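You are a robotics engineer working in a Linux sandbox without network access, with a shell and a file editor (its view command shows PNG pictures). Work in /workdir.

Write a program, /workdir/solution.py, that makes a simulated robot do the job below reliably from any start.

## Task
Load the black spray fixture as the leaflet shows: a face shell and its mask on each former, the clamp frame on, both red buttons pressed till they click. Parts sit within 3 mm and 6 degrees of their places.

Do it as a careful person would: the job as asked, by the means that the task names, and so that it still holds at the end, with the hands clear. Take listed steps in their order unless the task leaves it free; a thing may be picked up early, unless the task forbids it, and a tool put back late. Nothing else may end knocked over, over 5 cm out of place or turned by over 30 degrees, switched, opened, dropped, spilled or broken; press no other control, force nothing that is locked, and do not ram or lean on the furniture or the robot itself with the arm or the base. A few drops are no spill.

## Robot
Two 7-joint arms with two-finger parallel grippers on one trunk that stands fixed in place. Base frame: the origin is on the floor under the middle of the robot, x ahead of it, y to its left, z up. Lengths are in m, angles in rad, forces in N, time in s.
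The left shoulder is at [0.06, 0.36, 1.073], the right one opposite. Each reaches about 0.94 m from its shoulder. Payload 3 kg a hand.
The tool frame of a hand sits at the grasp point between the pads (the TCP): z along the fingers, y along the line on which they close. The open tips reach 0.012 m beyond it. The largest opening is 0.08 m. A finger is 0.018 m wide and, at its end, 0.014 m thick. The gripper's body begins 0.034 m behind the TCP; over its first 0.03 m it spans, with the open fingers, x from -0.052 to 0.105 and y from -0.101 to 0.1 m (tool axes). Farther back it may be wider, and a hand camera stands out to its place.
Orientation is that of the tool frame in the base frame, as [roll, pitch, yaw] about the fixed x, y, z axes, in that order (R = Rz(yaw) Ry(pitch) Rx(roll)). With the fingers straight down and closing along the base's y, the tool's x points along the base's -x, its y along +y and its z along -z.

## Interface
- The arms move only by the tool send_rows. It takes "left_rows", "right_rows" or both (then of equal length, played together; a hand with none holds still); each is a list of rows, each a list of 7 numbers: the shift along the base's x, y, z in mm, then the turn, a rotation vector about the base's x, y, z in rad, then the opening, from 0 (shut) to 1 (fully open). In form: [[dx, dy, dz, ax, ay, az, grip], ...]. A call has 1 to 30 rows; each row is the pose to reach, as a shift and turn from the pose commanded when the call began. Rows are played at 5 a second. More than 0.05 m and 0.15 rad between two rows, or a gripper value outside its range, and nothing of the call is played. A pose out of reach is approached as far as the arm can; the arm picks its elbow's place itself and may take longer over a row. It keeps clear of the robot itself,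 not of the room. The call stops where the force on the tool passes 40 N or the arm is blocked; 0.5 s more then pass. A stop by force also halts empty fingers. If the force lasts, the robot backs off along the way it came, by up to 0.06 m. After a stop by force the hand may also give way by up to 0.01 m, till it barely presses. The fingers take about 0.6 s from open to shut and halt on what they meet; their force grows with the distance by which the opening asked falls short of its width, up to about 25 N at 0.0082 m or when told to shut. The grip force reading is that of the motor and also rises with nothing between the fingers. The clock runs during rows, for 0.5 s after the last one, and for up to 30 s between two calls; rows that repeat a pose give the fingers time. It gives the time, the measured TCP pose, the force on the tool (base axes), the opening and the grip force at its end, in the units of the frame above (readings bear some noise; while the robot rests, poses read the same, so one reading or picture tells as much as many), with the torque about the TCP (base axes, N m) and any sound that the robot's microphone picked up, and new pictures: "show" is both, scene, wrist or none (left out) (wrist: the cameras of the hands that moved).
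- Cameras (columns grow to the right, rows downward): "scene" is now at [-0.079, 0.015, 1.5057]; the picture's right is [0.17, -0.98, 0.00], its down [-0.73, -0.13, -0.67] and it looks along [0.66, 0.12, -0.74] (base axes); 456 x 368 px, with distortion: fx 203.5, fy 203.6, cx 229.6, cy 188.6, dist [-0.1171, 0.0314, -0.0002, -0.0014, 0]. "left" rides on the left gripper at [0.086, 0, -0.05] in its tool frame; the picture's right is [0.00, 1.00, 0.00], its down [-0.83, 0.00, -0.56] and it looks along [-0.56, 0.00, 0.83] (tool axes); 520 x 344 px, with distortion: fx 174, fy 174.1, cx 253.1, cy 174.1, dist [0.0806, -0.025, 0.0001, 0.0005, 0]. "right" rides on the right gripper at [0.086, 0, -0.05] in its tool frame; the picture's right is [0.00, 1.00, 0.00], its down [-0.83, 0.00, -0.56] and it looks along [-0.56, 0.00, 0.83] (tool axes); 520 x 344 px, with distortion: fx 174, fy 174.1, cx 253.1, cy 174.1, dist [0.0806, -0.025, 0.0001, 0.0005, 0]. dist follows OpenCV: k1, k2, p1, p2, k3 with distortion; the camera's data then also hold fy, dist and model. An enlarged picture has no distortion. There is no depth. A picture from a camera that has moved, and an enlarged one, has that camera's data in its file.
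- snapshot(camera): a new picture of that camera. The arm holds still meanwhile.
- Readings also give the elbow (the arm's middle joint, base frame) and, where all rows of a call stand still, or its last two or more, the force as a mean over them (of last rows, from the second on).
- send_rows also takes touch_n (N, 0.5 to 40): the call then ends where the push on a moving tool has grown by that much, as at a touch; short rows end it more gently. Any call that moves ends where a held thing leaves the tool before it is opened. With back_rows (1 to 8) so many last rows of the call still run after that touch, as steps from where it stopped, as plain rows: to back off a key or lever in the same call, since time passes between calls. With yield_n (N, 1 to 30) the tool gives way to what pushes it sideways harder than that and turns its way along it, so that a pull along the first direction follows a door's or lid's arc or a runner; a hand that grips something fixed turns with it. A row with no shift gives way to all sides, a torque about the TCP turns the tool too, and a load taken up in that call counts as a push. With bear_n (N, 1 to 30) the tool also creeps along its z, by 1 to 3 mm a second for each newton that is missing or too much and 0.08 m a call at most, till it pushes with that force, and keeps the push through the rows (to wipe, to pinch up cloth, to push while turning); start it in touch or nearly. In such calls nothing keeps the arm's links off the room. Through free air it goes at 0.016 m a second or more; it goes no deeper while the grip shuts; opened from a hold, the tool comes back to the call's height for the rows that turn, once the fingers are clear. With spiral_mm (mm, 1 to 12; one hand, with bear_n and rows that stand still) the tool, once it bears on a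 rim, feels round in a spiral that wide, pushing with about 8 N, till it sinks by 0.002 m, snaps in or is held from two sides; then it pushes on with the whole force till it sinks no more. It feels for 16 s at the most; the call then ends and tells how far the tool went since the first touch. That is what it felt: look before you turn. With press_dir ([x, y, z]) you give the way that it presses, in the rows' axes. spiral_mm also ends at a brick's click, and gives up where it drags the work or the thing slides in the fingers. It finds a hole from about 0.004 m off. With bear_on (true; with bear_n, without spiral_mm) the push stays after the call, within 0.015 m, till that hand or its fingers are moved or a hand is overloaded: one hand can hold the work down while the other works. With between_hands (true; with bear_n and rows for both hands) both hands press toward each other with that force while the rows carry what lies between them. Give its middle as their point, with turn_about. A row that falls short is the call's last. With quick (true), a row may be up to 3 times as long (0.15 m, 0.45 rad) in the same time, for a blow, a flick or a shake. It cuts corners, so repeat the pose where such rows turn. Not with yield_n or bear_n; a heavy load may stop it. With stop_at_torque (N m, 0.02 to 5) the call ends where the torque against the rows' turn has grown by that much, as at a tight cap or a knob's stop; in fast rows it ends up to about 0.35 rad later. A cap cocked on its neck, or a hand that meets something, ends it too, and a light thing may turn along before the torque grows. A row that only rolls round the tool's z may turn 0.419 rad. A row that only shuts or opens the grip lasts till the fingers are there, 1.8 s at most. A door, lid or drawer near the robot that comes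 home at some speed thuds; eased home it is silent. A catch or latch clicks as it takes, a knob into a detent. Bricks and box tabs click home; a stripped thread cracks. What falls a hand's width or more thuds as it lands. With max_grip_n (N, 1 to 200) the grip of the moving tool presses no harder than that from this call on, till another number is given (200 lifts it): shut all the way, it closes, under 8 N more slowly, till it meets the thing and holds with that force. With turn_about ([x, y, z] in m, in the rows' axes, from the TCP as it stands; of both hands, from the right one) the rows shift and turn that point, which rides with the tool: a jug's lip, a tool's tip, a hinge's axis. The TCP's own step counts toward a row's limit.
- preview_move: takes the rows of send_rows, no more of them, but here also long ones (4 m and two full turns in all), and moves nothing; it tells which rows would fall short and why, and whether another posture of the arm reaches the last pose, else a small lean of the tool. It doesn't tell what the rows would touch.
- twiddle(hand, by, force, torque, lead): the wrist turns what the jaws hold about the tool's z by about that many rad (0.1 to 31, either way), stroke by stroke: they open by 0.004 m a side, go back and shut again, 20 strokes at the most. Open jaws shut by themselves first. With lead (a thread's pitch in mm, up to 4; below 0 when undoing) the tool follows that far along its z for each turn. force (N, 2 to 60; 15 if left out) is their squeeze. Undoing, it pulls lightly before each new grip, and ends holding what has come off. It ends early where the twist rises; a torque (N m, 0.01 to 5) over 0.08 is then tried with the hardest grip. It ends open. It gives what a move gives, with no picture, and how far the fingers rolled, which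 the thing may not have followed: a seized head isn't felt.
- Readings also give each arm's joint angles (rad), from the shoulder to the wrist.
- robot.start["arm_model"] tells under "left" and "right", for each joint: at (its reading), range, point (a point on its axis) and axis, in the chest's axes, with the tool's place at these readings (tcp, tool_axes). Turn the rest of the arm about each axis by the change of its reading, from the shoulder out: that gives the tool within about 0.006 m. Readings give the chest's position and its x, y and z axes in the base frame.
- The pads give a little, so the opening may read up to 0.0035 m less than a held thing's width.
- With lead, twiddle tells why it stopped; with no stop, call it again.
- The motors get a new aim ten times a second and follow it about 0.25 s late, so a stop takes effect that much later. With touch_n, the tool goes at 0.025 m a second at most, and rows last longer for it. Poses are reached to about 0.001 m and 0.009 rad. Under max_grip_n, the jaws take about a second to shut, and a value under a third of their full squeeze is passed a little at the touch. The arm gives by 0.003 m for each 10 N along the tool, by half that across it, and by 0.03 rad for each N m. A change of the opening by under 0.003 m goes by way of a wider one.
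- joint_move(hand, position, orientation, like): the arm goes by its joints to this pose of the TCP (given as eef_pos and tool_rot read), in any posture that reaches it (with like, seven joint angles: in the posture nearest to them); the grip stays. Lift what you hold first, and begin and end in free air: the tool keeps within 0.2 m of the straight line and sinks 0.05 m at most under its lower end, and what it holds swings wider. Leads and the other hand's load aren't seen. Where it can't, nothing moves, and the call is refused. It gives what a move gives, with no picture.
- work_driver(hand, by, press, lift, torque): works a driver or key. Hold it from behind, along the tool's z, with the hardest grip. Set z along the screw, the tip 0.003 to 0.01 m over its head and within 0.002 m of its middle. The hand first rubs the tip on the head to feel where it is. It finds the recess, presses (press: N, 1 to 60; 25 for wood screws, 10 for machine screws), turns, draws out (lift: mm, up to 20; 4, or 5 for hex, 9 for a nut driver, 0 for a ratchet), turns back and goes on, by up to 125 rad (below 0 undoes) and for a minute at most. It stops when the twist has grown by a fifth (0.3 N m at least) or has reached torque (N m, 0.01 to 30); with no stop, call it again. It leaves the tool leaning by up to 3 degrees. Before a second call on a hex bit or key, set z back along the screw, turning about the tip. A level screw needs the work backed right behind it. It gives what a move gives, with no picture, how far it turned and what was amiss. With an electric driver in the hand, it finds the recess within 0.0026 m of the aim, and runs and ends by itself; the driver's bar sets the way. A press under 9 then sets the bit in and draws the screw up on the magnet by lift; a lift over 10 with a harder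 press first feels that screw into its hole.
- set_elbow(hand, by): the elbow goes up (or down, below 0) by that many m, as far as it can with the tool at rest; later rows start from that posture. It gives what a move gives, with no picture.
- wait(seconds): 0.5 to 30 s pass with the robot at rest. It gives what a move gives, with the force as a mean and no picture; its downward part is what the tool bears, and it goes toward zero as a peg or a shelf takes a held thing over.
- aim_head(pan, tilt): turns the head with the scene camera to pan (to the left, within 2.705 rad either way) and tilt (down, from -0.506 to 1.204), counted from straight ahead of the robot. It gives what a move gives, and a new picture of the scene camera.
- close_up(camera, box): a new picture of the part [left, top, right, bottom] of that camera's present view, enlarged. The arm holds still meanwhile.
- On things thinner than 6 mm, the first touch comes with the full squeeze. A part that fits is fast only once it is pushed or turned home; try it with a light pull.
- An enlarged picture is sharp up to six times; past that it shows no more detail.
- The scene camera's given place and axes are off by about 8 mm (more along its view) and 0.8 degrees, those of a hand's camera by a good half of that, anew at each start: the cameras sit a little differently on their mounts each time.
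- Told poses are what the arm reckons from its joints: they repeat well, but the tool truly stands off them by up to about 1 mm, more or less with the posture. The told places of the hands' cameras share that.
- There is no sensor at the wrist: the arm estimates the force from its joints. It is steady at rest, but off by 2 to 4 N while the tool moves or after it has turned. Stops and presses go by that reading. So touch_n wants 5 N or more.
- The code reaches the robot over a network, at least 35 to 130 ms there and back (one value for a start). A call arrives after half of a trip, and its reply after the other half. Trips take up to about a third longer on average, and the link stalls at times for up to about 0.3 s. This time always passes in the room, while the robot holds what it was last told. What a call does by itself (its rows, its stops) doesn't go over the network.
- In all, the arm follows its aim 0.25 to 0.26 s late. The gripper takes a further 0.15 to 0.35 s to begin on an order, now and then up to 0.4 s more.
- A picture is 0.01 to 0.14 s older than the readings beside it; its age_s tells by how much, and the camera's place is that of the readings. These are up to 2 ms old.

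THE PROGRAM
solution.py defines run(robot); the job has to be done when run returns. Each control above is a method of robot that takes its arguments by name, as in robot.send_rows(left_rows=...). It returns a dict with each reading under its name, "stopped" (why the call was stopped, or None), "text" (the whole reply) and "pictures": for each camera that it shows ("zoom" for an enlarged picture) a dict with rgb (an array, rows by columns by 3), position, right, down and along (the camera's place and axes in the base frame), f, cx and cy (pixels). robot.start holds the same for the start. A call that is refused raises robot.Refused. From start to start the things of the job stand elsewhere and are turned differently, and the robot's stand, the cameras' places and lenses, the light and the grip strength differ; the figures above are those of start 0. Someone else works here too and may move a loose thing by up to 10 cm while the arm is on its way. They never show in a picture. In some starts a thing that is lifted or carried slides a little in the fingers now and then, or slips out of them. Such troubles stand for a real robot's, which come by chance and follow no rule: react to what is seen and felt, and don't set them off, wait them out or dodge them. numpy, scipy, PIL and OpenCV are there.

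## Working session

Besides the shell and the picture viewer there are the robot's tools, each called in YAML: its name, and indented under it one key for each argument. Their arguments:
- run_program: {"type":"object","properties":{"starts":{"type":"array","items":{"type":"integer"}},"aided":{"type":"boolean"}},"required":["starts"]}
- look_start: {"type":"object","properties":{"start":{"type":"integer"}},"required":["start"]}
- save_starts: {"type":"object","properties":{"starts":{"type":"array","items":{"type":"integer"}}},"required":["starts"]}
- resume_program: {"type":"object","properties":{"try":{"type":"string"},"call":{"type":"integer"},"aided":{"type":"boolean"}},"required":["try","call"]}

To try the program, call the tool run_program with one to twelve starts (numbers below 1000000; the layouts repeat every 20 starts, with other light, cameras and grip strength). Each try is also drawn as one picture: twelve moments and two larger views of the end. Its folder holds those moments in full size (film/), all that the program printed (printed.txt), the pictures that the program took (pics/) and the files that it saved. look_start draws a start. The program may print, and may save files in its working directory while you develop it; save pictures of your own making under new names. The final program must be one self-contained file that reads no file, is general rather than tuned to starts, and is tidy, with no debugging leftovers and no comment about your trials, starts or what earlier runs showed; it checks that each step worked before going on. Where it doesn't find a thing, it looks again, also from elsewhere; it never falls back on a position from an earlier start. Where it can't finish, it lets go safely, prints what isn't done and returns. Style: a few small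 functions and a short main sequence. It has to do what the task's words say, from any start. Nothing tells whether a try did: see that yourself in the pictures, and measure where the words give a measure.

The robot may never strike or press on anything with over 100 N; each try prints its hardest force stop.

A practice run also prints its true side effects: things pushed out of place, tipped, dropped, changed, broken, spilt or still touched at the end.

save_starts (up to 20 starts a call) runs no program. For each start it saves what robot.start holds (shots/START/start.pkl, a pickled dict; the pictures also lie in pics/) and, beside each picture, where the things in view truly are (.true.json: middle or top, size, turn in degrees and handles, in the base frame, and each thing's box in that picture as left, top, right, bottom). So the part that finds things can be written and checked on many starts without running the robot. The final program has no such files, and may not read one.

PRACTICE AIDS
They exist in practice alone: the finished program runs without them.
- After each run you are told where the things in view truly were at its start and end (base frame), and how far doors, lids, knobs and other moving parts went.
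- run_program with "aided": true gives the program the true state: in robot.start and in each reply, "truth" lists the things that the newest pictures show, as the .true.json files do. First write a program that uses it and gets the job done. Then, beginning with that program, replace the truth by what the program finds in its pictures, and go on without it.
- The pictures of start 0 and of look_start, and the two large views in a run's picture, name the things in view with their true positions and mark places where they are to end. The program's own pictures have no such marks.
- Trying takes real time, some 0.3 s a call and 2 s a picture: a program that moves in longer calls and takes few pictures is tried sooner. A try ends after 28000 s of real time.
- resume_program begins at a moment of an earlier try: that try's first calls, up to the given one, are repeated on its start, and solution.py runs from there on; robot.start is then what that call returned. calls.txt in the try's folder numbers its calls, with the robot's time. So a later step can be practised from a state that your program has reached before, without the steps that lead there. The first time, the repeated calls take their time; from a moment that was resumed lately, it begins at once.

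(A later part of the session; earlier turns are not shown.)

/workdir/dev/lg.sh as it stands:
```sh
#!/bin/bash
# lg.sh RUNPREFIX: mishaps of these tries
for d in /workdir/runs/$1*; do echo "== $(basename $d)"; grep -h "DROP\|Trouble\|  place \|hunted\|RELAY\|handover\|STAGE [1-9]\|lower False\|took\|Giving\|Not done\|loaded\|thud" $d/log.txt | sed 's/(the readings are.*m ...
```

run_program:
  starts: [84,91,96,83,120,134]

```text
start 84: the program ran to its end; ended at 1301 s after 617 calls; force stops 0; side effects: none; picture: runs/042_start84/film.png
truly, at the start (base frame, m): white face shell middle [0.509, -0.161, 0.762], turned -78.0 degrees; brass eye mask middle [0.613, 0.398, 0.765], turned -87.0 degrees; white face shell middle [0.509, -0.229, 0.762], turned -105.0 degrees; brass eye mask middle [0.732, 0.481, 0.765], turned -92.0 degrees; white face shell middle [0.591, -0.161, 0.762], turned -98.0 degrees; steel mouth mask middle [0.597, 0.515, 0.765], turned -86.0 degrees; white face shell middle [0.591, -0.229, 0.762], turned -70.0 degrees; steel mouth mask middle [0.747, 0.393, 0.765], turned -88.0 degrees; blue clamp frame middle [0.697, 0.125, 0.769], turned -91.0 degrees; red clamp button middle [0.696, -0.231, 0.761], turned 137.0 degrees; red clamp button middle [0.692, -0.077, 0.761], turned -128.0 degrees; tray of face shells middle [0.551, -0.195, 0.757], turned -90.0 degrees; wooden rest middle [0.697, 0.125, 0.756], turned -91.0 degrees; masking leaflet middle [0.91, -0.039, 0.883], turned -97.0 degrees; steel paint mask with 9 windows middle [0.4, 0.2, 0.76], turned -104.0 degrees
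truly, at the end (base frame, m): white face shell middle [0.589, 0.066, 0.77], turned -90.0 degrees; brass eye mask middle [0.59, 0.134, 0.777], turned -90.0 degrees; white face shell middle [0.589, 0.202, 0.77], turned -90.0 degrees; brass eye mask middle [0.59, 0.202, 0.777], turned -90.0 degrees; white face shell middle [0.589, -0.002, 0.77], turned -89.0 degrees; steel mouth mask middle [0.59, -0.002, 0.777], turned -90.0 degrees; white face shell middle [0.589, 0.134, 0.77], turned -90.0 degrees; steel mouth mask middle [0.59, 0.066, 0.777], turned -90.0 degrees; blue clamp frame middle [0.59, 0.1, 0.788], turned -90.0 degrees; red clamp button middle [0.59, -0.052, 0.808], turned 128.0 degrees; red clamp button middle [0.59, 0.252, 0.806], turned -132.0 degrees; green start button of the right fume booth middle [0.508, 0.604, 0.898], slid to -0.0 (shut 0.0, open 0.004); steel paint mask with 15 windows middle [0.41, 0.45, 0.761], turned -84.0 degrees; fan speed knob of the right fume booth middle [0.505, 0.598, 0.82], turned to 0.0 degrees (shut 0.0, open 120.0); small red tray middle [0.368, 0.71, 0.764], turned -86.0 degrees
truly, parts that move: red stop button of the right fume booth slides from 0 (shut) to 4 (open) mm: -0 at the start, -0 to -0 on the way, -0 at the end; green start button of the right fume booth slides from 0 (shut) to 4 (open) mm: -0 at the start, -0 to -0 on the way, -0 at the end; fan speed knob of the right fume booth turns from 0 (shut) to 120 (open) degrees: 0 at the start, 0 to 0 on the way, 0 at the end
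Trouble: injected loss of sight
Trouble: injected drop
Trouble: a brass eye mask is not where it was
Trouble: injected drop
Trouble: injected drop
The fixture is loaded.

start 91: the program ran to its end; ended at 1134 s after 557 calls; force stops 1, the hardest at 40 N; side effects: none; picture: runs/042_start91/film.png
truly, at the start (base frame, m): white face shell middle [0.507, -0.163, 0.762], turned -81.0 degrees; brass eye mask middle [0.607, 0.36, 0.765], turned -68.0 degrees; white face shell middle [0.495, -0.246, 0.762], turned 74.0 degrees; brass eye mask middle [0.691, 0.478, 0.765], turned -73.0 degrees; white face shell middle [0.589, -0.167, 0.762], turned -101.0 degrees; steel mouth mask middle [0.579, 0.439, 0.765], turned -74.0 degrees; white face shell middle [0.586, -0.235, 0.762], turned -73.0 degrees; steel mouth mask middle [0.719, 0.398, 0.765], turned -69.0 degrees; blue clamp frame middle [0.665, 0.092, 0.769], turned -98.0 degrees; red clamp button middle [0.36, -0.142, 0.761], turned -38.0 degrees; red clamp button middle [0.702, -0.222, 0.761], turned 137.0 degrees; tray of face shells middle [0.548, -0.199, 0.757], turned -93.0 degrees; wooden rest middle [0.665, 0.092, 0.756], turned -98.0 degrees; steel paint mask with 9 windows middle [0.35, 0.2, 0.76], turned -104.0 degrees
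truly, at the end (base frame, m): white face shell middle [0.539, 0.134, 0.77], turned -90.0 degrees; brass eye mask middle [0.54, 0.202, 0.777], turned -90.0 degrees; white face shell middle [0.539, -0.002, 0.77], turned -91.0 degrees; brass eye mask middle [0.54, 0.134, 0.777], turned -90.0 degrees; white face shell middle [0.539, 0.066, 0.77], turned -90.0 degrees; steel mouth mask middle [0.54, 0.066, 0.777], turned -90.0 degrees; white face shell middle [0.54, 0.202, 0.77], turned -90.0 degrees; steel mouth mask middle [0.54, -0.002, 0.777], turned -90.0 degrees; blue clamp frame middle [0.54, 0.1, 0.788], turned -90.0 degrees; red clamp button middle [0.54, 0.252, 0.806], turned -41.0 degrees; red clamp button middle [0.54, -0.052, 0.806], turned 135.0 degrees; red stop button of the right fume booth middle [0.458, 0.598, 0.985], slid to -0.0 (shut 0.0, open 0.004); green start button of the right fume booth middle [0.458, 0.604, 0.898], slid to -0.0 (shut 0.0, open 0.004); fan speed knob of the right fume booth middle [0.455, 0.598, 0.82], turned to 0.0 degrees (shut 0.0, open 120.0); steel paint mask with 15 windows middle [0.36, 0.45, 0.761], turned -84.0 degrees; small red tray middle [0.318, 0.71, 0.764], turned -86.0 degrees
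truly, parts that move: red stop button of the right fume booth slides from 0 (shut) to 4 (open) mm: -0 at the start, -0 to -0 on the way, -0 at the end; green start button of the right fume booth slides from 0 (shut) to 4 (open) mm: -0 at the start, -0 to -0 on the way, -0 at the end; fan speed knob of the right fume booth turns from 0 (shut) to 120 (open) degrees: 0 at the start, 0 to 0 on the way, 0 at the end
Trouble: injected drop
Trouble: injected loss of sight
Trouble: injected drop
Trouble: injected drop
Trouble: injected loss of sight
The fixture is loaded.

start 96: the program ran to its end; ended at 918 s after 524 calls; force stops 0; side effects: none; picture: runs/042_start96/film.png
truly, at the start (base frame, m): white face shell middle [0.398, -0.155, 0.762], turned -72.0 degrees; brass eye mask middle [0.538, 0.369, 0.765], turned -87.0 degrees; white face shell middle [0.405, -0.223, 0.762], turned -99.0 degrees; brass eye mask middle [0.656, 0.454, 0.765], turned -92.0 degrees; white face shell middle [0.48, -0.146, 0.762], turned -92.0 degrees; steel mouth mask middle [0.538, 0.453, 0.765], turned -93.0 degrees; white face shell middle [0.487, -0.214, 0.762], turned -64.0 degrees; steel mouth mask middle [0.656, 0.37, 0.765], turned -88.0 degrees; blue clamp frame middle [0.627, 0.089, 0.769], turned -88.0 degrees; red clamp button middle [0.665, -0.148, 0.761], turned 15.0 degrees; red clamp button middle [0.612, -0.189, 0.761], turned -180.0 degrees; wooden rest middle [0.627, 0.089, 0.756], turned -88.0 degrees; tray of face shells middle [0.443, -0.185, 0.757], turned -84.0 degrees; masking leaflet middle [0.81, -0.055, 0.883], turned -91.0 degrees; steel paint mask with 9 windows middle [0.3, 0.2, 0.76], turned -104.0 degrees
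truly, at the end (base frame, m): white face shell middle [0.489, 0.066, 0.77], turned -89.0 degrees; brass eye mask middle [0.49, 0.202, 0.777], turned -90.0 degrees; white face shell middle [0.489, 0.202, 0.77], turned -89.0 degrees; brass eye mask middle [0.49, 0.134, 0.777], turned -90.0 degrees; white face shell middle [0.489, -0.002, 0.77], turned -89.0 degrees; steel mouth mask middle [0.49, -0.002, 0.777], turned -90.0 degrees; white face shell middle [0.489, 0.134, 0.77], turned -90.0 degrees; steel mouth mask middle [0.49, 0.066, 0.777], turned -90.0 degrees; blue clamp frame middle [0.49, 0.1, 0.788], turned -90.0 degrees; red clamp button middle [0.49, -0.052, 0.808], turned 91.0 degrees; red clamp button middle [0.49, 0.252, 0.806], turned 179.0 degrees; red stop button of the right fume booth middle [0.408, 0.598, 0.985], slid to -0.0 (shut 0.0, open 0.004); green start button of the right fume booth middle [0.408, 0.604, 0.898], slid to -0.0 (shut 0.0, open 0.004); fan speed knob of the right fume booth middle [0.405, 0.598, 0.82], turned to 0.0 degrees (shut 0.0, open 120.0); steel paint mask with 15 windows middle [0.31, 0.45, 0.761], turned -84.0 degrees; small red tray middle [0.268, 0.71, 0.764], turned -86.0 degrees
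truly, parts that move: red stop button of the right fume booth slides from 0 (shut) to 4 (open) mm: -0 at the start, -0 to -0 on the way, -0 at the end; green start button of the right fume booth slides from 0 (shut) to 4 (open) mm: -0 at the start, -0 to -0 on the way, -0 at the end; fan speed knob of the right fume booth turns from 0 (shut) to 120 (open) degrees: 0 at the start, 0 to 0 on the way, 0 at the end
Trouble: the right arm was stopped (stopped in row 11 (right hand): the held thing left the tool; the commanded pose is now the measured on
Trouble: injected drop
Trouble: injected drop
Trouble: injected drop
The fixture is loaded.

start 83: the program ran to its end; ended at 962 s after 428 calls; force stops 0; side effects: none; picture: runs/042_start83/film.png
truly, at the start (base frame, m): white face shell middle [0.501, -0.147, 0.762], turned -15.0 degrees; brass eye mask middle [0.64, 0.377, 0.765], turned -74.0 degrees; white face shell middle [0.523, -0.219, 0.762], turned -108.0 degrees; brass eye mask middle [0.737, 0.484, 0.765], turned -79.0 degrees; white face shell middle [0.609, -0.156, 0.762], turned -101.0 degrees; steel mouth mask middle [0.622, 0.459, 0.765], turned -80.0 degrees; white face shell middle [0.605, -0.225, 0.762], turned -73.0 degrees; steel mouth mask middle [0.755, 0.402, 0.765], turned -75.0 degrees; blue clamp frame middle [0.727, 0.08, 0.769], turned -94.0 degrees; red clamp button middle [0.703, -0.226, 0.761], turned -143.0 degrees; red clamp button middle [0.754, -0.236, 0.761], turned 46.0 degrees; steel paint mask with 9 windows middle [0.4, 0.2, 0.76], turned -104.0 degrees; wooden rest middle [0.727, 0.08, 0.756], turned -94.0 degrees; tray of face shells middle [0.567, -0.188, 0.757], turned -93.0 degrees
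truly, at the end (base frame, m): white face shell middle [0.589, 0.066, 0.77], turned -90.0 degrees; brass eye mask middle [0.64, 0.377, 0.765], turned -74.0 degrees; white face shell middle [0.589, 0.134, 0.77], turned -90.0 degrees; brass eye mask middle [0.737, 0.484, 0.765], turned -79.0 degrees; white face shell middle [0.609, -0.156, 0.762], turned -101.0 degrees; steel mouth mask middle [0.622, 0.459, 0.765], turned -80.0 degrees; white face shell middle [0.589, 0.202, 0.77], turned -90.0 degrees; steel mouth mask middle [0.755, 0.402, 0.765], turned -75.0 degrees; blue clamp frame middle [0.727, 0.08, 0.769], turned -94.0 degrees; red clamp button middle [0.703, -0.226, 0.761], turned -143.0 degrees; red clamp button middle [0.754, -0.236, 0.761], turned 46.0 degrees; red stop button of the right fume booth middle [0.508, 0.598, 0.985], slid to -0.0 (shut 0.0, open 0.004); green start button of the right fume booth middle [0.508, 0.604, 0.898], slid to -0.0 (shut 0.0, open 0.004); steel paint mask with 15 windows middle [0.41, 0.45, 0.761], turned -84.0 degrees; fan speed knob of the right fume booth middle [0.505, 0.598, 0.82], turned to 0.0 degrees (shut 0.0, open 120.0); small red tray middle [0.368, 0.71, 0.764], turned -86.0 degrees
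truly, parts that move: red stop button of the right fume booth slides from 0 (shut) to 4 (open) mm: -0 at the start, -0 to -0 on the way, -0 at the end; green start button of the right fume booth slides from 0 (shut) to 4 (open) mm: -0 at the start, -0 to -0 on the way, -0 at the end; fan speed knob of the right fume booth turns from 0 (shut) to 120 (open) degrees: 0 at the start, 0 to 0 on the way, 0 at the end
Trouble: injected loss of sight
Trouble: a face shell is not where it was
Trouble: a face shell is not where it was
Trouble: a face shell is not where it was
Trouble: a face shell is not where it was
Trouble: a face shell is not where it was
Trouble: a face shell is not where it was
Trouble: a face shell is not where it was
Trouble: a face shell is not where it was
Not done: face shell, brass eye mask, brass eye mask, steel mouth mask, steel mouth mask, clamp frame, red button, red button

start 120: the program ran to its end; ended at 1562 s after 730 calls; force stops 0; side effects: none; picture: runs/042_start120/film.png
truly, at the start (base frame, m): white face shell middle [0.49, -0.153, 0.762], turned -82.0 degrees; brass eye mask middle [0.687, 0.347, 0.765], turned -100.0 degrees; white face shell middle [0.486, -0.221, 0.762], turned -109.0 degrees; brass eye mask middle [0.822, 0.443, 0.765], turned -94.0 degrees; white face shell middle [0.572, -0.158, 0.762], turned -102.0 degrees; steel mouth mask middle [0.69, 0.497, 0.763], turned 110.0 degrees; white face shell middle [0.592, -0.225, 0.762], turned 1.0 degrees; steel mouth mask middle [0.819, 0.359, 0.765], turned -90.0 degrees; blue clamp frame middle [0.711, 0.114, 0.769], turned -105.0 degrees; red clamp button middle [0.759, -0.191, 0.761], turned 125.0 degrees; red clamp button middle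 [0.721, -0.098, 0.761], turned -111.0 degrees; wooden rest middle [0.711, 0.114, 0.756], turned -105.0 degrees; tray of face shells middle [0.53, -0.19, 0.757], turned -94.0 degrees; steel paint mask with 9 windows middle [0.4, 0.2, 0.76], turned -104.0 degrees; masking leaflet middle [0.944, 0.053, 0.883], turned -86.0 degrees; tray of face masks middle [0.761, 0.403, 0.757], turned -92.0 degrees
truly, at the end (base frame, m): white face shell middle [0.589, 0.202, 0.77], turned -90.0 degrees; brass eye mask middle [0.59, 0.134, 0.777], turned -90.0 degrees; white face shell middle [0.589, -0.002, 0.77], turned -90.0 degrees; brass eye mask middle [0.59, 0.202, 0.777], turned -90.0 degrees; white face shell middle [0.589, 0.066, 0.77], turned -91.0 degrees; steel mouth mask middle [0.59, -0.002, 0.777], turned -90.0 degrees; white face shell middle [0.589, 0.134, 0.77], turned -90.0 degrees; steel mouth mask middle [0.59, 0.066, 0.777], turned -90.0 degrees; blue clamp frame middle [0.59, 0.1, 0.788], turned 90.0 degrees; red clamp button middle [0.59, -0.052, 0.806], turned 128.0 degrees; red clamp button middle [0.59, 0.252, 0.808], turned -110.0 degrees; red stop button of the right fume booth middle [0.508, 0.598, 0.985], slid to -0.0 (shut 0.0, open 0.004); green start button of the right fume booth middle [0.508, 0.604, 0.898], slid to -0.0 (shut 0.0, open 0.004); steel paint mask with 15 windows middle [0.41, 0.45, 0.761], turned -84.0 degrees; fan speed knob of the right fume booth middle [0.505, 0.598, 0.82], turned to 0.0 degrees (shut 0.0, open 120.0); small red tray middle [0.368, 0.71, 0.764], turned -86.0 degrees
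truly, parts that move: red stop button of the right fume booth slides from 0 (shut) to 4 (open) mm: -0 at the start, -0 to -0 on the way, -0 at the end; green start button of the right fume booth slides from 0 (shut) to 4 (open) mm: -0 at the start, -0 to -0 on the way, -0 at the end; fan speed knob of the right fume booth turns from 0 (shut) to 120 (open) degrees: 0 at the start, 0 to 0 on the way, 0 at the end
Trouble: injected loss of sight
Trouble: injected drop
Trouble: no hand can take the face shell
Trouble: no hand can take the face shell
Trouble: injected drop
Trouble: injected loss of sight
Trouble: injected drop
Trouble: a steel mouth mask is not where it was
The fixture is loaded.

start 134: the program ran to its end; ended at 1179 s after 587 calls; force stops 1, the hardest at 40 N; side effects: none; picture: runs/042_start134/film.png
truly, at the start (base frame, m): white face shell middle [0.36, -0.15, 0.762], turned -124.0 degrees; brass eye mask middle [0.494, 0.401, 0.765], turned -86.0 degrees; white face shell middle [0.376, -0.231, 0.762], turned -97.0 degrees; brass eye mask middle [0.61, 0.487, 0.765], turned -91.0 degrees; white face shell middle [0.448, -0.152, 0.762], turned -90.0 degrees; steel mouth mask middle [0.492, 0.485, 0.765], turned -92.0 degrees; white face shell middle [0.486, -0.228, 0.762], turned -172.0 degrees; steel mouth mask middle [0.613, 0.387, 0.765], turned 82.0 degrees; blue clamp frame middle [0.622, 0.147, 0.769], turned -98.0 degrees; red clamp button middle [0.649, -0.159, 0.761], turned 160.0 degrees; red clamp button middle [0.556, -0.172, 0.761], turned 89.0 degrees; wooden rest middle [0.622, 0.147, 0.756], turned -98.0 degrees; tray of face shells middle [0.413, -0.191, 0.757], turned -82.0 degrees; masking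 leaflet middle [0.847, 0.055, 0.883], turned -81.0 degrees; steel paint mask with 9 windows middle [0.3, 0.2, 0.76], turned -104.0 degrees; tray of face masks middle [0.552, 0.444, 0.757], turned -89.0 degrees
truly, at the end (base frame, m): white face shell middle [0.489, 0.202, 0.77], turned -91.0 degrees; brass eye mask middle [0.49, 0.202, 0.777], turned -90.0 degrees; white face shell middle [0.489, 0.134, 0.77], turned -91.0 degrees; brass eye mask middle [0.49, 0.134, 0.777], turned -90.0 degrees; white face shell middle [0.49, 0.066, 0.77], turned -90.0 degrees; steel mouth mask middle [0.49, -0.002, 0.777], turned -90.0 degrees; white face shell middle [0.489, -0.002, 0.77], turned -90.0 degrees; steel mouth mask middle [0.49, 0.066, 0.777], turned -90.0 degrees; blue clamp frame middle [0.49, 0.1, 0.788], turned 90.0 degrees; red clamp button middle [0.49, -0.052, 0.806], turned 164.0 degrees; red clamp button middle [0.49, 0.252, 0.808], turned 86.0 degrees; red stop button of the right fume booth middle [0.408, 0.598, 0.985], slid to -0.0 (shut 0.0, open 0.004); green start button of the right fume booth middle [0.408, 0.604, 0.898], slid to -0.0 (shut 0.0, open 0.004); fan speed knob of the right fume booth middle [0.405, 0.598, 0.82], turned to 0.0 degrees (shut 0.0, open 120.0); steel paint mask with 15 windows middle [0.31, 0.45, 0.761], turned -84.0 degrees; tray of face masks middle [0.552, 0.444, 0.757], turned -89.0 degrees
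truly, parts that move: red stop button of the right fume booth slides from 0 (shut) to 4 (open) mm: -0 at the start, -0 to -0 on the way, -0 at the end; green start button of the right fume booth slides from 0 (shut) to 4 (open) mm: -0 at the start, -0 to -0 on the way, -0 at the end; fan speed knob of the right fume booth turns from 0 (shut) to 120 (open) degrees: 0 at the start, 0 to 0 on the way, 0 at the end
Trouble: injected loss of sight
Trouble: injected loss of sight
Trouble: injected drop
Trouble: injected drop
Trouble: injected drop
Trouble: a steel mouth mask is not where it was
The fixture is loaded.
```

```bash
cd /workdir/dev; grep -n -A28 "LOAD 4\|LOAD 5" ../runs/042_start83/log.txt | grep -v "spot \(tray\|brass\|steel\|clamp\|red\)\|straighten" | cut -c1-190 | tail -42; grep -h "LEANT" ../runs/042*/log.txt | head -5
```

```text
62: 482 LOAD 4 face shell -34 clock 226.6
63- 516 [46] spot face shell (0.5017 -0.1452 0.7544 y75 t0.2) d[1.0 -1.6 0.3|-0.2 0.2 0.2] m0.89
64- 521 [47] spot face shell (0.5016 -0.1449 0.7544 y75 t0.3) d[0.3 0.1 0.0|-0.0 0.1 0.1] m0.84
65- 522 grip face shell left grasp [6.4 -2.0 23.0|-0.0 -0.0 -158.8] at (0.5016 -0.1449 0.7544 y75 t0.3)
66- 528   width 41.8 clock 269.2 [ 0.33  0.9   0.58  1.67 -0.66  0.77 -0.23] in-plane [-0.84 -0.6 ]
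67- 542 [48]   meas shift [1.2 -0.0 0.3|0.0 -0.3 -0.2] part-goal [-1.7 -1.2 16.9|-0.5 0.3 -0.7] m 0.76/0.75
68- 546   before lower [-0.1 -0.5 12.6|0.1 0.2 -0.2]
69- 553   lower True [0.2 -0.0 0.7|-0.3 -0.4 0.3] F [1.4 0.8 5.7]
70- 559 [49] spot face shell (0.5909 0.0666 0.7624 y0 t0.2) d[1.6 0.5 0.2|-0.1 0.2 0.3] m0.96
72- 577 INSPECT [50] face  0.85 face  0.91 face  0.91
73: 577 LOAD 5 face shell -102 clock 293.6
74- 577 RELAY
76- 590 [51] spot face shell NONE (0.3024 0.2934 0.7806 y-103 t89.1)
77- 590 Trouble: a face shell is not where it was
78- 590 LETGO clock 301.1 ['(0.3686 0.3076 0.8380 y-5 t45.8)', '(0.3302 -0.4801 1.1232 y0 t0.1)']
89- 640 HUNT face shell head
90- 640   tiles [61, 62, 63, 64, 65, 66]
91- 640 STAGE 0 face shell 150 hints
92- 698 [67, 68]   place  (0.3023 0.5056 0.7780 y10 t88.5) 0.75 0.66 middle [310.82 505.46 779.16] 20 s
93- 698 LOAD 6 face shell -102 clock 338.4
94- 698 RELAY
97- 744 [69] spot face shell NONE (0.3023 0.5056 0.7780 y10 t88.5)
98- 744 Trouble: a face shell is not where it was
99- 744 LETGO clock 372.9 ['(0.3399 0.5243 0.8475 y178 t24.1)', '(0.3302 -0.4801 1.1232 y0 t0.1)']
2849 LEANT the left wrist leant on something, up to 60 N (0.2020 0.5180 1.1068 y-3 t97.2) [1.377, 0.463, -1.73, 2.52, -0.475, 2.166, -0.78]
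2854 LEANT the left wrist leant on something, up to 15 N (0.4191 0.2701 1.0201 y-0 t0.2) [2.171, 1.105, -2.051, 2.618, 0.939, 1.384, -0.508]
```

```bash
cd /workdir/dev; for r in 91 134; do echo == $r; grep -h -B3 -A1 "STOP" ../runs/042_start$r/log.txt | grep -B3 -A1 "40\|passed\|force on" | grep -v touch | cut -c1-260 | head -14; done; for r in 84 91 96 120 134; do ./lg.sh 042_start$r 60 | grep -v "took\|Trouble: inj" | cut -c1-130; done
```

```text
== 91
2625    move left ok miss [-0.1 -0.4 0.1|-0.0 0.1 0.0] F [-0.5 -2.   1.7] w0.0 
2627    move left ok miss [-0.2 0.5 0.3|-0.1 0.2 0.0] F [ 0.3 -0.4  2.7] w0.0 
2629    move left ok miss [-0.1 -0.5 -0.4|-0.1 -0.4 -0.0] F [0.5 0.5 0.6] w0.0 
2633    move left STOP stopped in row 9 (left hand): the force on the tool passed its limit at 40 N (the readings are from after the stop); the commanded pose is now the measured one miss [0.1 -0.6 12.0|-0.0 -0.2 -0.0] F [-0.7  0.5  0.5] w0.0 ['heard: snap']
2637    move left ok miss [0.0 0.7 -0.7|-0.0 -0.3 -0.0] F [ 0.1 -0.7 -2. ] w0.0 
== 134
== 042_start84
 473 DROP none, blind brass eye mask (0.6133 0.3982 0.7542 y3 t0.0) no trace
 531 STAGE 1 brass eye mask 0 hints
 559 STAGE 2 brass eye mask 6 hints
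 631 [56, 57]   place  (0.6129 0.3984 0.7547 y3 t0.1) 0.90 0.84 middle [612.88 398.44 765.7 ] 37 s
 696 DROP brass eye mask 18 21 (0.5898 0.1823 0.8179 y-90 t0.3)
 993 [74, 75]   place NONE (0.5970 0.3317 0.7653 y32 t60.0) 0.09 0.59 middle [596.73 341.25 770.82] 25 s
1094 [76, 77]   place  (0.5988 0.2313 0.7906 y7 t140.8) 0.82 0.69 middle [599.66 224.42 782.1 ] 36 s
1094 RELAY
1218 Trouble: a brass eye mask is not where it was
1473 [96, 97]   place  (0.4016 -0.0076 0.7751 y43 t179.5) 0.87 0.84 middle [401.65  -7.67 764.06] 40 s
1641 RELAY
1721 [105, 106]   handover fit [-0.4 -0.4 -0.1|-0.3 0.4 -0.3] 0.62 [0.68, 0.8]
1934 DROP steel mouth mask 4 31 (0.7230 0.3214 0.8016 y-88 t0.2)
2166 [126, 127]   place NONE (0.2869 0.5368 0.7954 y138 t60.0) 0.08 0.05 middle [295.98 539.65 800.88] 22 s
2259 [128, 129]   place NONE (0.3068 0.5133 0.8063 y-42 t120.0) -0.01 0.16 middle [297.68 510.47 800.82] 25 s
2355 [130, 131]   place NONE (0.3310 0.5336 0.7735 y90 t30.0) 0.09 0.08 middle [328.26 538.34 782.99] 24 s
2425 [132, 133]   place NONE (0.3202 0.5543 0.7922 y106 t150.0) 0.06 0.01 middle [325.48 555.76 782.66] 5 s
2425 STAGE 1 steel mouth mask 3 hints
2503 [134, 135]   place  (0.7460 0.3932 0.7551 y2 t0.3) 0.86 0.86 middle [746.   393.28 766.08] 24 s
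2603 DROP steel mouth mask 26 31 (0.5896 0.0861 0.8199 y-90 t0.3)
2793 [150, 151]   place  (0.6156 0.1240 0.7774 y2 t29.3) 0.77 0.85 middle [617.9  119.09 787.02] 28 s
3198 The fixture is loaded.
== 042_start91
 705 DROP steel mouth mask 21 34 (0.5520 0.1611 0.8157 y-85 t0.5)
1052 [58, 59]   place  (0.5529 0.2342 0.7922 y8 t30.6) 0.75 0.86 middle [553.73 228.7  801.72] 42 s
1177 DROP none, blind steel mouth mask (0.7180 0.3988 0.7544 y21 t0.1) 
1334 [78, 79]   place NONE (0.3094 0.5439 0.7913 y5 t120.0) 0.16 0.23 middle [299.96 543.   785.83] 12 s
1400 [80, 81]   place NONE (0.3258 0.5391 0.7821 y49 t180.0) 0.12 0.10 middle [325.79 539.06 771.09] 8 s
1489 [82, 83]   place NONE (0.3067 0.4957 0.7831 y175 t30.0) 0.07 0.16 middle [311.66 498.04 792.61] 29 s
1593 [84, 85]   place NONE (0.3138 0.5205 0.8065 y69 t90.0) 0.08 0.19 middle [312.11 531.36 806.54] 9 s
1593 STAGE 1 steel mouth mask 3 hints
1701 [86, 87]   place  (0.7181 0.3979 0.7540 y21 t0.5) 0.74 0.81 middle [718.08 398.01 764.99] 40 s
1793 DROP steel mouth mask 26 36 (0.5711 0.0451 0.8166 y-86 t11.3)
2097 [101, 102]   place  (0.5933 0.1183 0.7790 y6 t3.5) 0.85 0.82 middle [593.97 118.38 789.96] 47 s
2288 DROP clamp frame 6 16 (0.6021 0.0960 0.8282 y-94 t0.4)
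2405 [122, 123]   place  (0.6391 0.0957 0.7569 y177 t13.8) 0.83 0.83 middle [637.48  95.86 763.73] 14 s
2677 DROP none, blind red button (0.7014 -0.2231 0.7502 y6 t0.1) no trace
2704 STAGE 1 red button 0 hints
2711 STAGE 2 red button 3 hints
2725 [154, 155]   place NONE (0.5389 0.2519 0.7971 y0 t0.0) 0.66 0.75 middle [538.92 251.92 808.11] 1 s
2763 [156, 157]   place  (0.7015 -0.2228 0.7504 y-134 t0.1) 0.91 0.92 middle [ 701.47 -222.76  761.42] 9 s
2859 The fixture is loaded.
== 042_start96
 228 Trouble: the right arm was stopped ( 11 (right hand): the held thing left the tool)
 366 [34, 35]   place  (0.4716 0.1243 0.7683 y14 t12.2) 0.96 0.95 middle [468.92 123.45 776.41] 15 s
 806 DROP brass eye mask 20 32 (0.5288 0.2306 0.8282 y90 t0.4)
1105 [76, 77]   place  (0.5736 0.2732 0.7530 y-15 t13.5) 0.91 0.86 middle [574.27 275.66 763.72] 36 s
1714 DROP red button 8 21 (0.5656 -0.0930 0.7910 y-2 t0.2)
1770 [120, 121]   place  (0.6120 -0.1177 0.7500 y-81 t0.3) 0.92 0.92 middle [ 611.91 -117.63  761.  ] 8 s
1827 DROP red button 12 18 (0.5019 -0.0577 0.8298 y1 t0.1)
1901 [132, 133]   place  (0.5944 -0.1273 0.7612 y-88 t87.5) 0.77 0.82 middle [ 583.45 -126.41  761.63] 15 s
1901 RELAY
2117 The fixture is loaded.
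== 042_start120
 195 DROP none, blind face shell (0.4870 -0.2206 0.7539 y-18 t0.1) 
 279 [34, 35]   place NONE (0.3144 0.5244 0.7708 y171 t60.0) 0.05 0.07 middle [322.16 523.16 774.18] 14 s
 321 [36, 37]   place NONE (0.3022 0.4989 0.7705 y10 t90.0) 0.06 0.25 middle [309.95 495.42 771.35] 14 s
 365 [38, 39]   place NONE (0.3073 0.5108 0.7806 y171 t120.0) 0.03 0.28 middle [299.56 512.1  777.24] 12 s
 405 [40, 41]   place  (0.3008 0.4767 0.7782 y91 t87.8) 0.79 0.76 middle [309.29 475.71 778.46] 11 s
 523 DROP face shell 15 33 (0.5949 -0.0278 0.8723 y62 t0.2)
 694 [66, 67]   place  (0.5905 -0.0906 0.7560 y44 t16.5) 0.90 0.79 middle [589.94 -93.63 763.96] 25 s
 793 [68, 69]   place NONE (0.5443 -0.0853 0.7883 y-66 t120.0) 0.35 0.01 middle [541.55 -79.05 783.17] 34 s
 903 [70, 71]   place NONE (0.6167 -0.2065 0.7627 y-161 t120.0) 0.36 0.30 middle [ 609.28 -209.04  759.36] 36 s
 987 [72, 73]   place  (0.6108 -0.2197 0.7654 y-116 t70.1) 0.63 0.81 middle [ 619.01 -219.38  767.9 ] 23 s
1156 RELAY
1183 Trouble: no hand can take the face shell
1217 STAGE 1 face shell 8 hints
1252 [101, 102]   place  (0.6122 -0.1884 0.7709 y109 t74.2) 0.67 0.67 middle [ 620.36 -189.92  772.82] 20 s
1252 RELAY
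1303 Trouble: no hand can take the face shell
1344 STAGE 1 face shell 9 hints
1378 [119, 120]   place NONE (0.6084 -0.1808 0.7600 y-73 t76.4) 0.67 0.67 middle [ 616.65 -180.16  762.28] 12 s
1456 [121, 122]   place NONE (0.6135 -0.2159 0.7536 y-92 t76.5) 0.58 0.57 middle [ 621.76 -215.63  755.63] 28 s
1543 [123, 124]   place NONE (0.5870 -0.2214 0.7596 y91 t0.1) 0.13 0.18 middle [ 587.07 -222.47  768.08] 32 s
1599 [125, 126]   place NONE (0.5708 -0.1570 0.7567 y-12 t0.0) 0.00 0.12 middle [ 569.86 -156.82  765.17] 13 s
1644 STAGE 2 face shell 41 hints
1679 [133, 134]   place  (0.4871 -0.2205 0.7537 y-19 t0.7) 0.78 0.74 middle [ 486.1  -220.28  762.24] 12 s
1843 DROP brass eye mask 17 30 (0.6629 0.2590 0.8195 y-91 t0.4)
2125 [156, 157]   place  (0.6914 0.3015 0.7562 y-1 t21.0) 0.87 0.89 middle [691.35 297.58 766.49] 30 s
2184 DROP none, blind brass eye mask (0.6915 0.3014 0.7562 y-1 t20.8) 
2407 [174, 175]   place  (0.6913 0.3015 0.7562 y-1 t21.2) 0.86 0.88 middle [691.24 297.5  766.43] 35 s
2670 DROP steel mouth mask 11 31 (0.7184 0.2517 0.8001 y-90 t11.6)
2856 [200, 201]   place  (0.7540 0.2741 0.7604 y-2 t30.1) 0.86 0.78 middle [754.2  279.57 769.96] 27 s
2960 RELAY
3043 Trouble: a steel mouth mask is not where it was
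3217 [222, 223]   place  (0.3882 -0.0312 0.7532 y115 t0.2) 0.88 0.83 middle [388.2  -31.19 764.22] 27 s
3402 RELAY
3551   lower False [-0.4 0.1 7.6|-0.1 0.1 0.0] F [-2.4 -0.2 -1.3]
3587 The fixture is loaded.
== 042_start134
 473 DROP none, blind brass eye mask (0.4943 0.4008 0.7548 y4 t0.1) no trace
 532 STAGE 1 brass eye mask 0 hints
 560 STAGE 2 brass eye mask 4 hints
 627 [56, 57]   place  (0.4949 0.4003 0.7546 y4 t0.6) 0.87 0.85 middle [494.82 400.4  765.63] 34 s
 670 DROP none, blind brass eye mask (0.4941 0.4011 0.7546 y4 t0.0) 
 950 [74, 75]   place NONE (0.4581 0.5135 0.7961 y127 t120.0) 0.24 0.18 middle [454.36 504.69 790.63] 48 s
 950 STAGE 1 brass eye mask 1 hints
1048 [76, 77]   place  (0.4950 0.4003 0.7547 y4 t0.6) 0.87 0.84 middle [494.92 400.4  765.67] 29 s
1119 DROP brass eye mask 11 21 (0.4910 0.2926 0.8315 y92 t0.3)
1349 [94, 95]   place  (0.4956 0.3199 0.7506 y3 t0.2) 0.86 0.87 middle [495.53 319.94 761.6 ] 45 s
1429 DROP brass eye mask 7 16 (0.4931 0.2343 0.8319 y91 t0.4)
1702 [112, 113]   place  (0.4936 0.2993 0.7510 y2 t0.7) 0.84 0.84 middle [493.53 299.38 761.99] 42 s
1778 DROP brass eye mask 5 15 (0.4918 0.2843 0.8325 y-88 t11.5)
2081 [130, 131]   place  (0.4935 0.2994 0.7507 y2 t0.7) 0.86 0.85 middle [493.55 299.56 761.73] 60 s
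2379 Trouble: a steel mouth mask is not where it was
2618 [156, 157]   place  (0.5488 0.4014 0.7545 y172 t0.5) 0.73 0.81 middle [548.78 401.5  765.46] 25 s
3112 The fixture is loaded.
```

```bash
cd /workdir/dev; wc -l src/*; cat src/e_parts.py; ls; ls bak
```

```text
  308 src/a_shapes.py
  186 src/b_vision.py
  100 src/c_arm.py
  176 src/d_bench.py
  219 src/e_parts.py
  216 src/f_handle.py
  126 src/g_job.py
 1331 total


# ---------------------------------------------------------------- finding the parts

TILES = [(x, y) for x in (-0.14, 0.17) for y in (-0.29, 0.01, 0.31)]     # beside the fixture, covering the bench


def middle_of(kind, T):
    return pose(apply(T, kind.shape.middle))


def around(kind, T, margin):
    """The corners of a box that holds a part, with a margin."""
    return patch(T, *(kind.shape.half + margin))


def has_colour(view, kind, T, others=()):
    return norm(view.colour(kind.shape, T, others) - kind.colour) < 0.45


def likeness(views, kind, T, others=()):
    scores = [match(view, kind.shape, T, others) * has_colour(view, kind, T, others) for view in views]
    return min(np.mean(scores), min(scores) + 0.1)


def is_new(bench, kind, T):
    return all(norm(middle_of(kind, T) - middle_of(kind, p.pose)) > 0.7 * min(kind.shape.half)
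               for p in bench.parts if p.kind.name == kind.name)


def scan(view, kind, middle, span, step, keep, tilt=(0, 0)):
    """Scored poses within a span of the middle that have the edges and the colour of a part with this tilt."""
    turn = 2 * np.pi / (kind.symmetry if norm(tilt) in FLAT else 1)
    yaws = np.linspace(0, turn, max(1, int(turn * kind.shape.radius / step / 1.5)), endpoint=False)
    tumble = pose(kind.shape.middle, tilt=tilt) @ pose(-kind.shape.middle)
    return [hit for hit in search(view, kind.shape, middle, (span, span), step, yaws, keep, tumble)
            if has_colour(view, kind, hit[1])]


def flattened(bench, kind, T):
    """The nearest pose that lies flat, either way up, on what is under it."""
    over, floor = pose(tilt=(np.pi * (T[2, 2] < 0), 0)), bench.on_bench(0, 0)[2, 3] if kind in TRAYS else bench.floor(T)
    return pose((*middle_of(kind, T)[:2, 3], floor + kind.shape.middle[2]), yaw_of(T @ over)) @ over @ pose(-kind.shape.middle)


def spot(bench, views, kind, last, span, others=()):
    """The pose of a part within a span of its last one, or None. It keeps that height and tilt, or lies flat, if that fits."""
    score, flat = partial(likeness, views, kind, others=others), flattened(bench, kind, last)
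    guess = flat if kind.shape.moved(last, flat) < 6 * MM else last
    guesses = [guess] + [T for _, T in scan(views[-1], kind, guess, span, 2 * MM, 2)]
    if kind in (EYE_MASK, MOUTH_MASK):
        guesses += [T @ pose(yaw=np.pi) for T in guesses[1:2]]
    level = max((locate(kind.shape, views, T, (5 * MM, 0.3 * MM, 0.007, 0.1), others=others)[0] for T in guesses), key=score)
    free = max((locate(kind.shape, views, T, (5 * MM, 4 * MM, 0.1, 0.1), others=others)[0] for T in (level, last)), key=score)
    best = free if score(free) > score(level) + 0.1 else level
    return best if score(best) > 0.5 else None


def views_of(bench, arm, kind, points):
    """The hand's view of a part; the frame's ends are out of its sight, so the head looks too."""
    views = [arm.look(points)]
    if kind is FRAME:
        views.append(bench.overlook(points))
        views[1].blockers.append((hand_shape(round(arm.width / MM)), inv(views[1].pose) @ arm.at))
    return views


def hand_view(bench, points, aside=0.0):
    """A view of these points from high above, by the hand that is nearer to them."""
    arm = min(bench.arms, key=lambda a: norm(a.shoulder - points.mean(0)))
    x, y, _ = apply(inv(bench.fixture), points.mean(0))
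    over = bench.on_bench(min(x, 0.08), np.clip(y, -0.3, 0.2) + aside, 0.2)
    over[0, 3] = max(over[0, 3], arm.shoulder[0] + 0.32)
    park(bench, *(a for a in bench.arms if a is not arm))
    travel(bench, arm, over)
    return arm.look(points)


def overview(bench, look):
    """Views that cover the bench, each with its middle."""
    park(bench, *bench.arms)
    return [(T, look(patch(T, 0.2, 0.21))) for T in (bench.on_bench(x, y) for x, y in TILES)]


def hints(bench, tiles, kind, tilts, span=0.16):
    """Distinct rough poses of a further part in these views, the likeliest first, each with the view."""
    step, kept = 3 * MM if kind.small else 4.5 * MM, []
    hits = [(score * (1 - 0.3 * np.sin(norm(tilt))), T, view)       # on its side, a part shows few edges
            for middle, view in tiles if view.heed.sum() > 100 for tilt in tilts
            for score, T in scan(view, kind, raised(middle, kind.lies_at), span, step, 10, tilt) if is_new(bench, kind, T)]
    for _, T, view in sorted(hits, key=lambda hit: -hit[0])[:150]:
        if all(kind.shape.moved(T, other) > 2.5 * step for other, _ in kept):
            kept.append((T, view))
    return kept


def confirm(bench, kind, T):
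    """Note a loose part if the head sees it close to this pose."""
    if bench.lacks(kind) and is_new(bench, kind, T):
        T = spot(bench, [bench.overlook(around(kind, T, 25 * MM))], kind, T, 10 * MM)
        if T is not None and is_new(bench, kind, T):
            bench.parts.append(Part(kind, T))


def survey(bench):
    """Find the parts as they were laid out."""
    bench.latest = overview(bench, bench.overlook)
    for kind in KINDS:
        for T, _ in hints(bench, bench.latest, kind, kind.tumbles[:1])[:15]:
            confirm(bench, kind, T)


def variants(kind, T):
    """A pose turned round, turned over and tipped in the ways that leave much the same outline."""
    middle = pose(kind.shape.middle)
    tips = np.array([(0, 0), (1, 0), (-1, 0), (0, 1), (0, -1)]) * 12 * MM / kind.shape.half[::-1]
    return [T @ middle @ pose(yaw=yaw, tilt=(over, 0)) @ pose(tilt=tip) @ inv(middle)
            for yaw, over, tip in product(FLAT[:1 + (kind.symmetry == 1)], FLAT, tips)]


def can_rest(bench, kind, T):
    """Whether a pose is neither inside something nor up in the air."""
    gap = min(shape.gap(apply(inv(where) @ T, kind.shape.points)) for shape, where in bench.things())
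    height = apply(T, kind.shape.corners)[:, 2].min() - bench.on_bench(0, 0)[2, 3]
    return min(gap, height) > -3 * MM and (gap < 3 * MM or height < 18 * MM)


def slide(bench, kind, views, hinted):
    """Move rough poses toward the eyes that saw them, to where they best suit these views; the likeliest come first."""
    def score(T):
        return sum(match(view, kind.shape, T, blur=1.5 * MM) for view in views)

    slid = [max((pose(unit((eye.pose - T)[:3, 3]) * way) @ T for way in np.arange(-12, 80, 4) * MM), key=score)
            for T, eye in hinted]
    return sorted(slid, key=lambda T: -score(T) - 0.3 * can_rest(bench, kind, T))


def identify(bench, kind, views, guesses):
    """The pose, grown from rough guesses, in which a part best explains these views; None if there is none."""
    def merit(T):      # a vivid colour tells more, flat is likelier, and an upturned part has an upright one's outline too
        score = likeness(views, kind, T, bench.things()) * (1 + 0.15 * norm(kind.colour))
        if T[2, 2] < -0.1:
            score += -0.2 if kind is FRAME else 0.06 * (score > 0.8)      # the frame is the same either way up
        return score + 0.03 * (abs(T[2, 2]) > 0.998) - 0.2 * (not can_rest(bench, kind, T))

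    fits = []
    for least in (0.3, 0.45, 0.66):
        fitted = [locate(kind.shape, views, T, sigma, widths)[0] for T in guesses for sigma, widths in
                  (((4 * MM, 4 * MM, 0.1, 0.2), (3, 2, *WIDTHS)), ((8 * MM, 8 * MM, 1, 1), np.geomspace(5, 0.5, 14)))]
        fits += [(merit(T), T) for T in fitted if is_new(bench, kind, T)]
        score, best = max(fits, key=lambda f: f[0], default=(0, None))
        if score < least:
            return None
        guesses = variants(kind, best)
    return best


def examine(bench, kind, place, hinted):
    """The pose of a part near a place, however it lies, from two closer views; None if they show none."""
    views = [hand_view(bench, patch(place, *kind.shape.radius + (0.05, 0.03)), s * 0.11) for s in BOTH]
    middle, rest = raised(place, (bench.fixture - place)[2, 3]), [view.without(bench.things()) for view in views]
    fresh = hints(bench, [(middle, view) for view in rest], kind, kind.tumbles, 0.04) if kind.small else []
    return identify(bench, kind, views, slide(bench, kind, views, hinted[:14]) + slide(bench, kind, rest, fresh[:40])[:8])


def leads(bench, kind):
    """Ever wider lists of hints at a missing part: in what has changed since the last step, where
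    such a part was once seen, and, flat or tumbled, in all that the head and then the hands see."""
    tiles = overview(bench, bench.overlook)
    for (_, view), (_, then) in zip(tiles, bench.latest):
        view.compare(then)
    yield hints(bench, tiles, kind, kind.tumbles)
    yield [(p.pose, bench.head) for p in bench.traces if p.kind is kind and is_new(bench, kind, p.pose)]
    for look in (bench.overlook, partial(hand_view, bench)):
        tiles = overview(bench, look)
        yield hints(bench, tiles, kind, kind.tumbles[:1])
        yield hints(bench, tiles, kind, kind.tumbles[1:])


def hunt(bench, kind):
    """Find the parts of a kind that were moved or fell, going first to likely places that were not searched yet."""
    def at(place, hint):
        return apart(middle_of(kind, hint[0]), place) < 20 * MM

    for stage, rest in enumerate(leads(bench, kind)):
        searched = bench.searched.setdefault((kind, stage), [])
        rest.sort(key=lambda h: sum(at(T, h) for T in searched))
        for _ in range(4):
            if not rest:
                break
            place = middle_of(kind, rest[0][0])
            here, rest = [h for h in rest if at(place, h)], [h for h in rest if not at(place, h)]
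            searched.append(place)
            if (T := examine(bench, kind, place, here)) is not None:
                bench.parts.append(Part(kind, T))
            if not bench.lacks(kind):
                return bench.searched.clear()


def review(bench):
    """See that the loose parts are where they were, and hunt for the others and the one last handled."""
    last = [p for p in bench.parts if not p.seated]
    bench.forget(*last)
    for part in last:
        if not (bench.hold and part is bench.hold.part):
            confirm(bench, part.kind, part.pose)
    for kind in filter(bench.lacks, KINDS):
        hunt(bench, kind)


def free_spot(bench, kind):
    """The barest place before the fixture, within reach of both arms."""
    park(bench, *bench.arms)
    spots = [bench.on_bench(x, y, 3 * MM) for x in (-0.13, -0.16, -0.19) for y in np.linspace(-0.16, 0.04, 11)]
    view = bench.overlook(np.vstack([around(kind, T, 40 * MM) for T in spots]))
    edges = norm(edge_field(view, 2.0), axis=2)
    dx, dy = kind.shape.half + 30 * MM
    floor = np.reshape(np.meshgrid(np.linspace(-dx, dx, 40), np.linspace(-dy, dy, 40), 0), (3, -1)).T
    return min(spots, key=lambda T: sample(edges, view.pixels(apply(inv(view.pose) @ T, floor))[None]).mean())
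a.png
a1.png
a2.png
b.png
bak
base0.py
bo.py
build.sh
chg.py
core.py
core_old.py
cov.py
cov2.py
det0.py
det1.py
det2.py
det3.py
det4.py
det5.py
det6.py
drops.pkl
drops.py
e1.py
e2.py
f1.out
fitfix.py
fitfix2.py
fitparts.py
fixfit.pkl
fixfit2.pkl
fuzz.py
h1.py
hb.py
hb1.out
hb1.pkl
hb1.py
hb2.py
hc
hc.py
hc0.out
hc1.out
he
he.py
he0.out
he1.out
hr.py
hr2.py
lab.py
leaf.py
lg.sh
ls1.py
ls2.py
ls3.py
ls4.py
ls4_0.pkl
ls4_1.pkl
mkfirst.py
mont.py
o0.txt
o1.txt
ov.py
p.out
p2.out
quiet.py
res.sh
sheet.py
sheet_scene.png
src
st.py
stats.py
sub.py
t164.png
t188.png
t264.png
t82.png
t_arm.py
t_blind.py
t_btn.py
t_dbg.py
t_drop.py
t_e.py
t_first.py
t_r.py
t_res.py
t_survey.py
tail.py
tail2.py
tmp.py
tmp2.py
truths.py
truths.txt
up.pkl
up.py
util.py
vis.py
vis0.py
why.py
x.py
src_016
src_026
src_027
src_030
src_033
src_037
src_042
```

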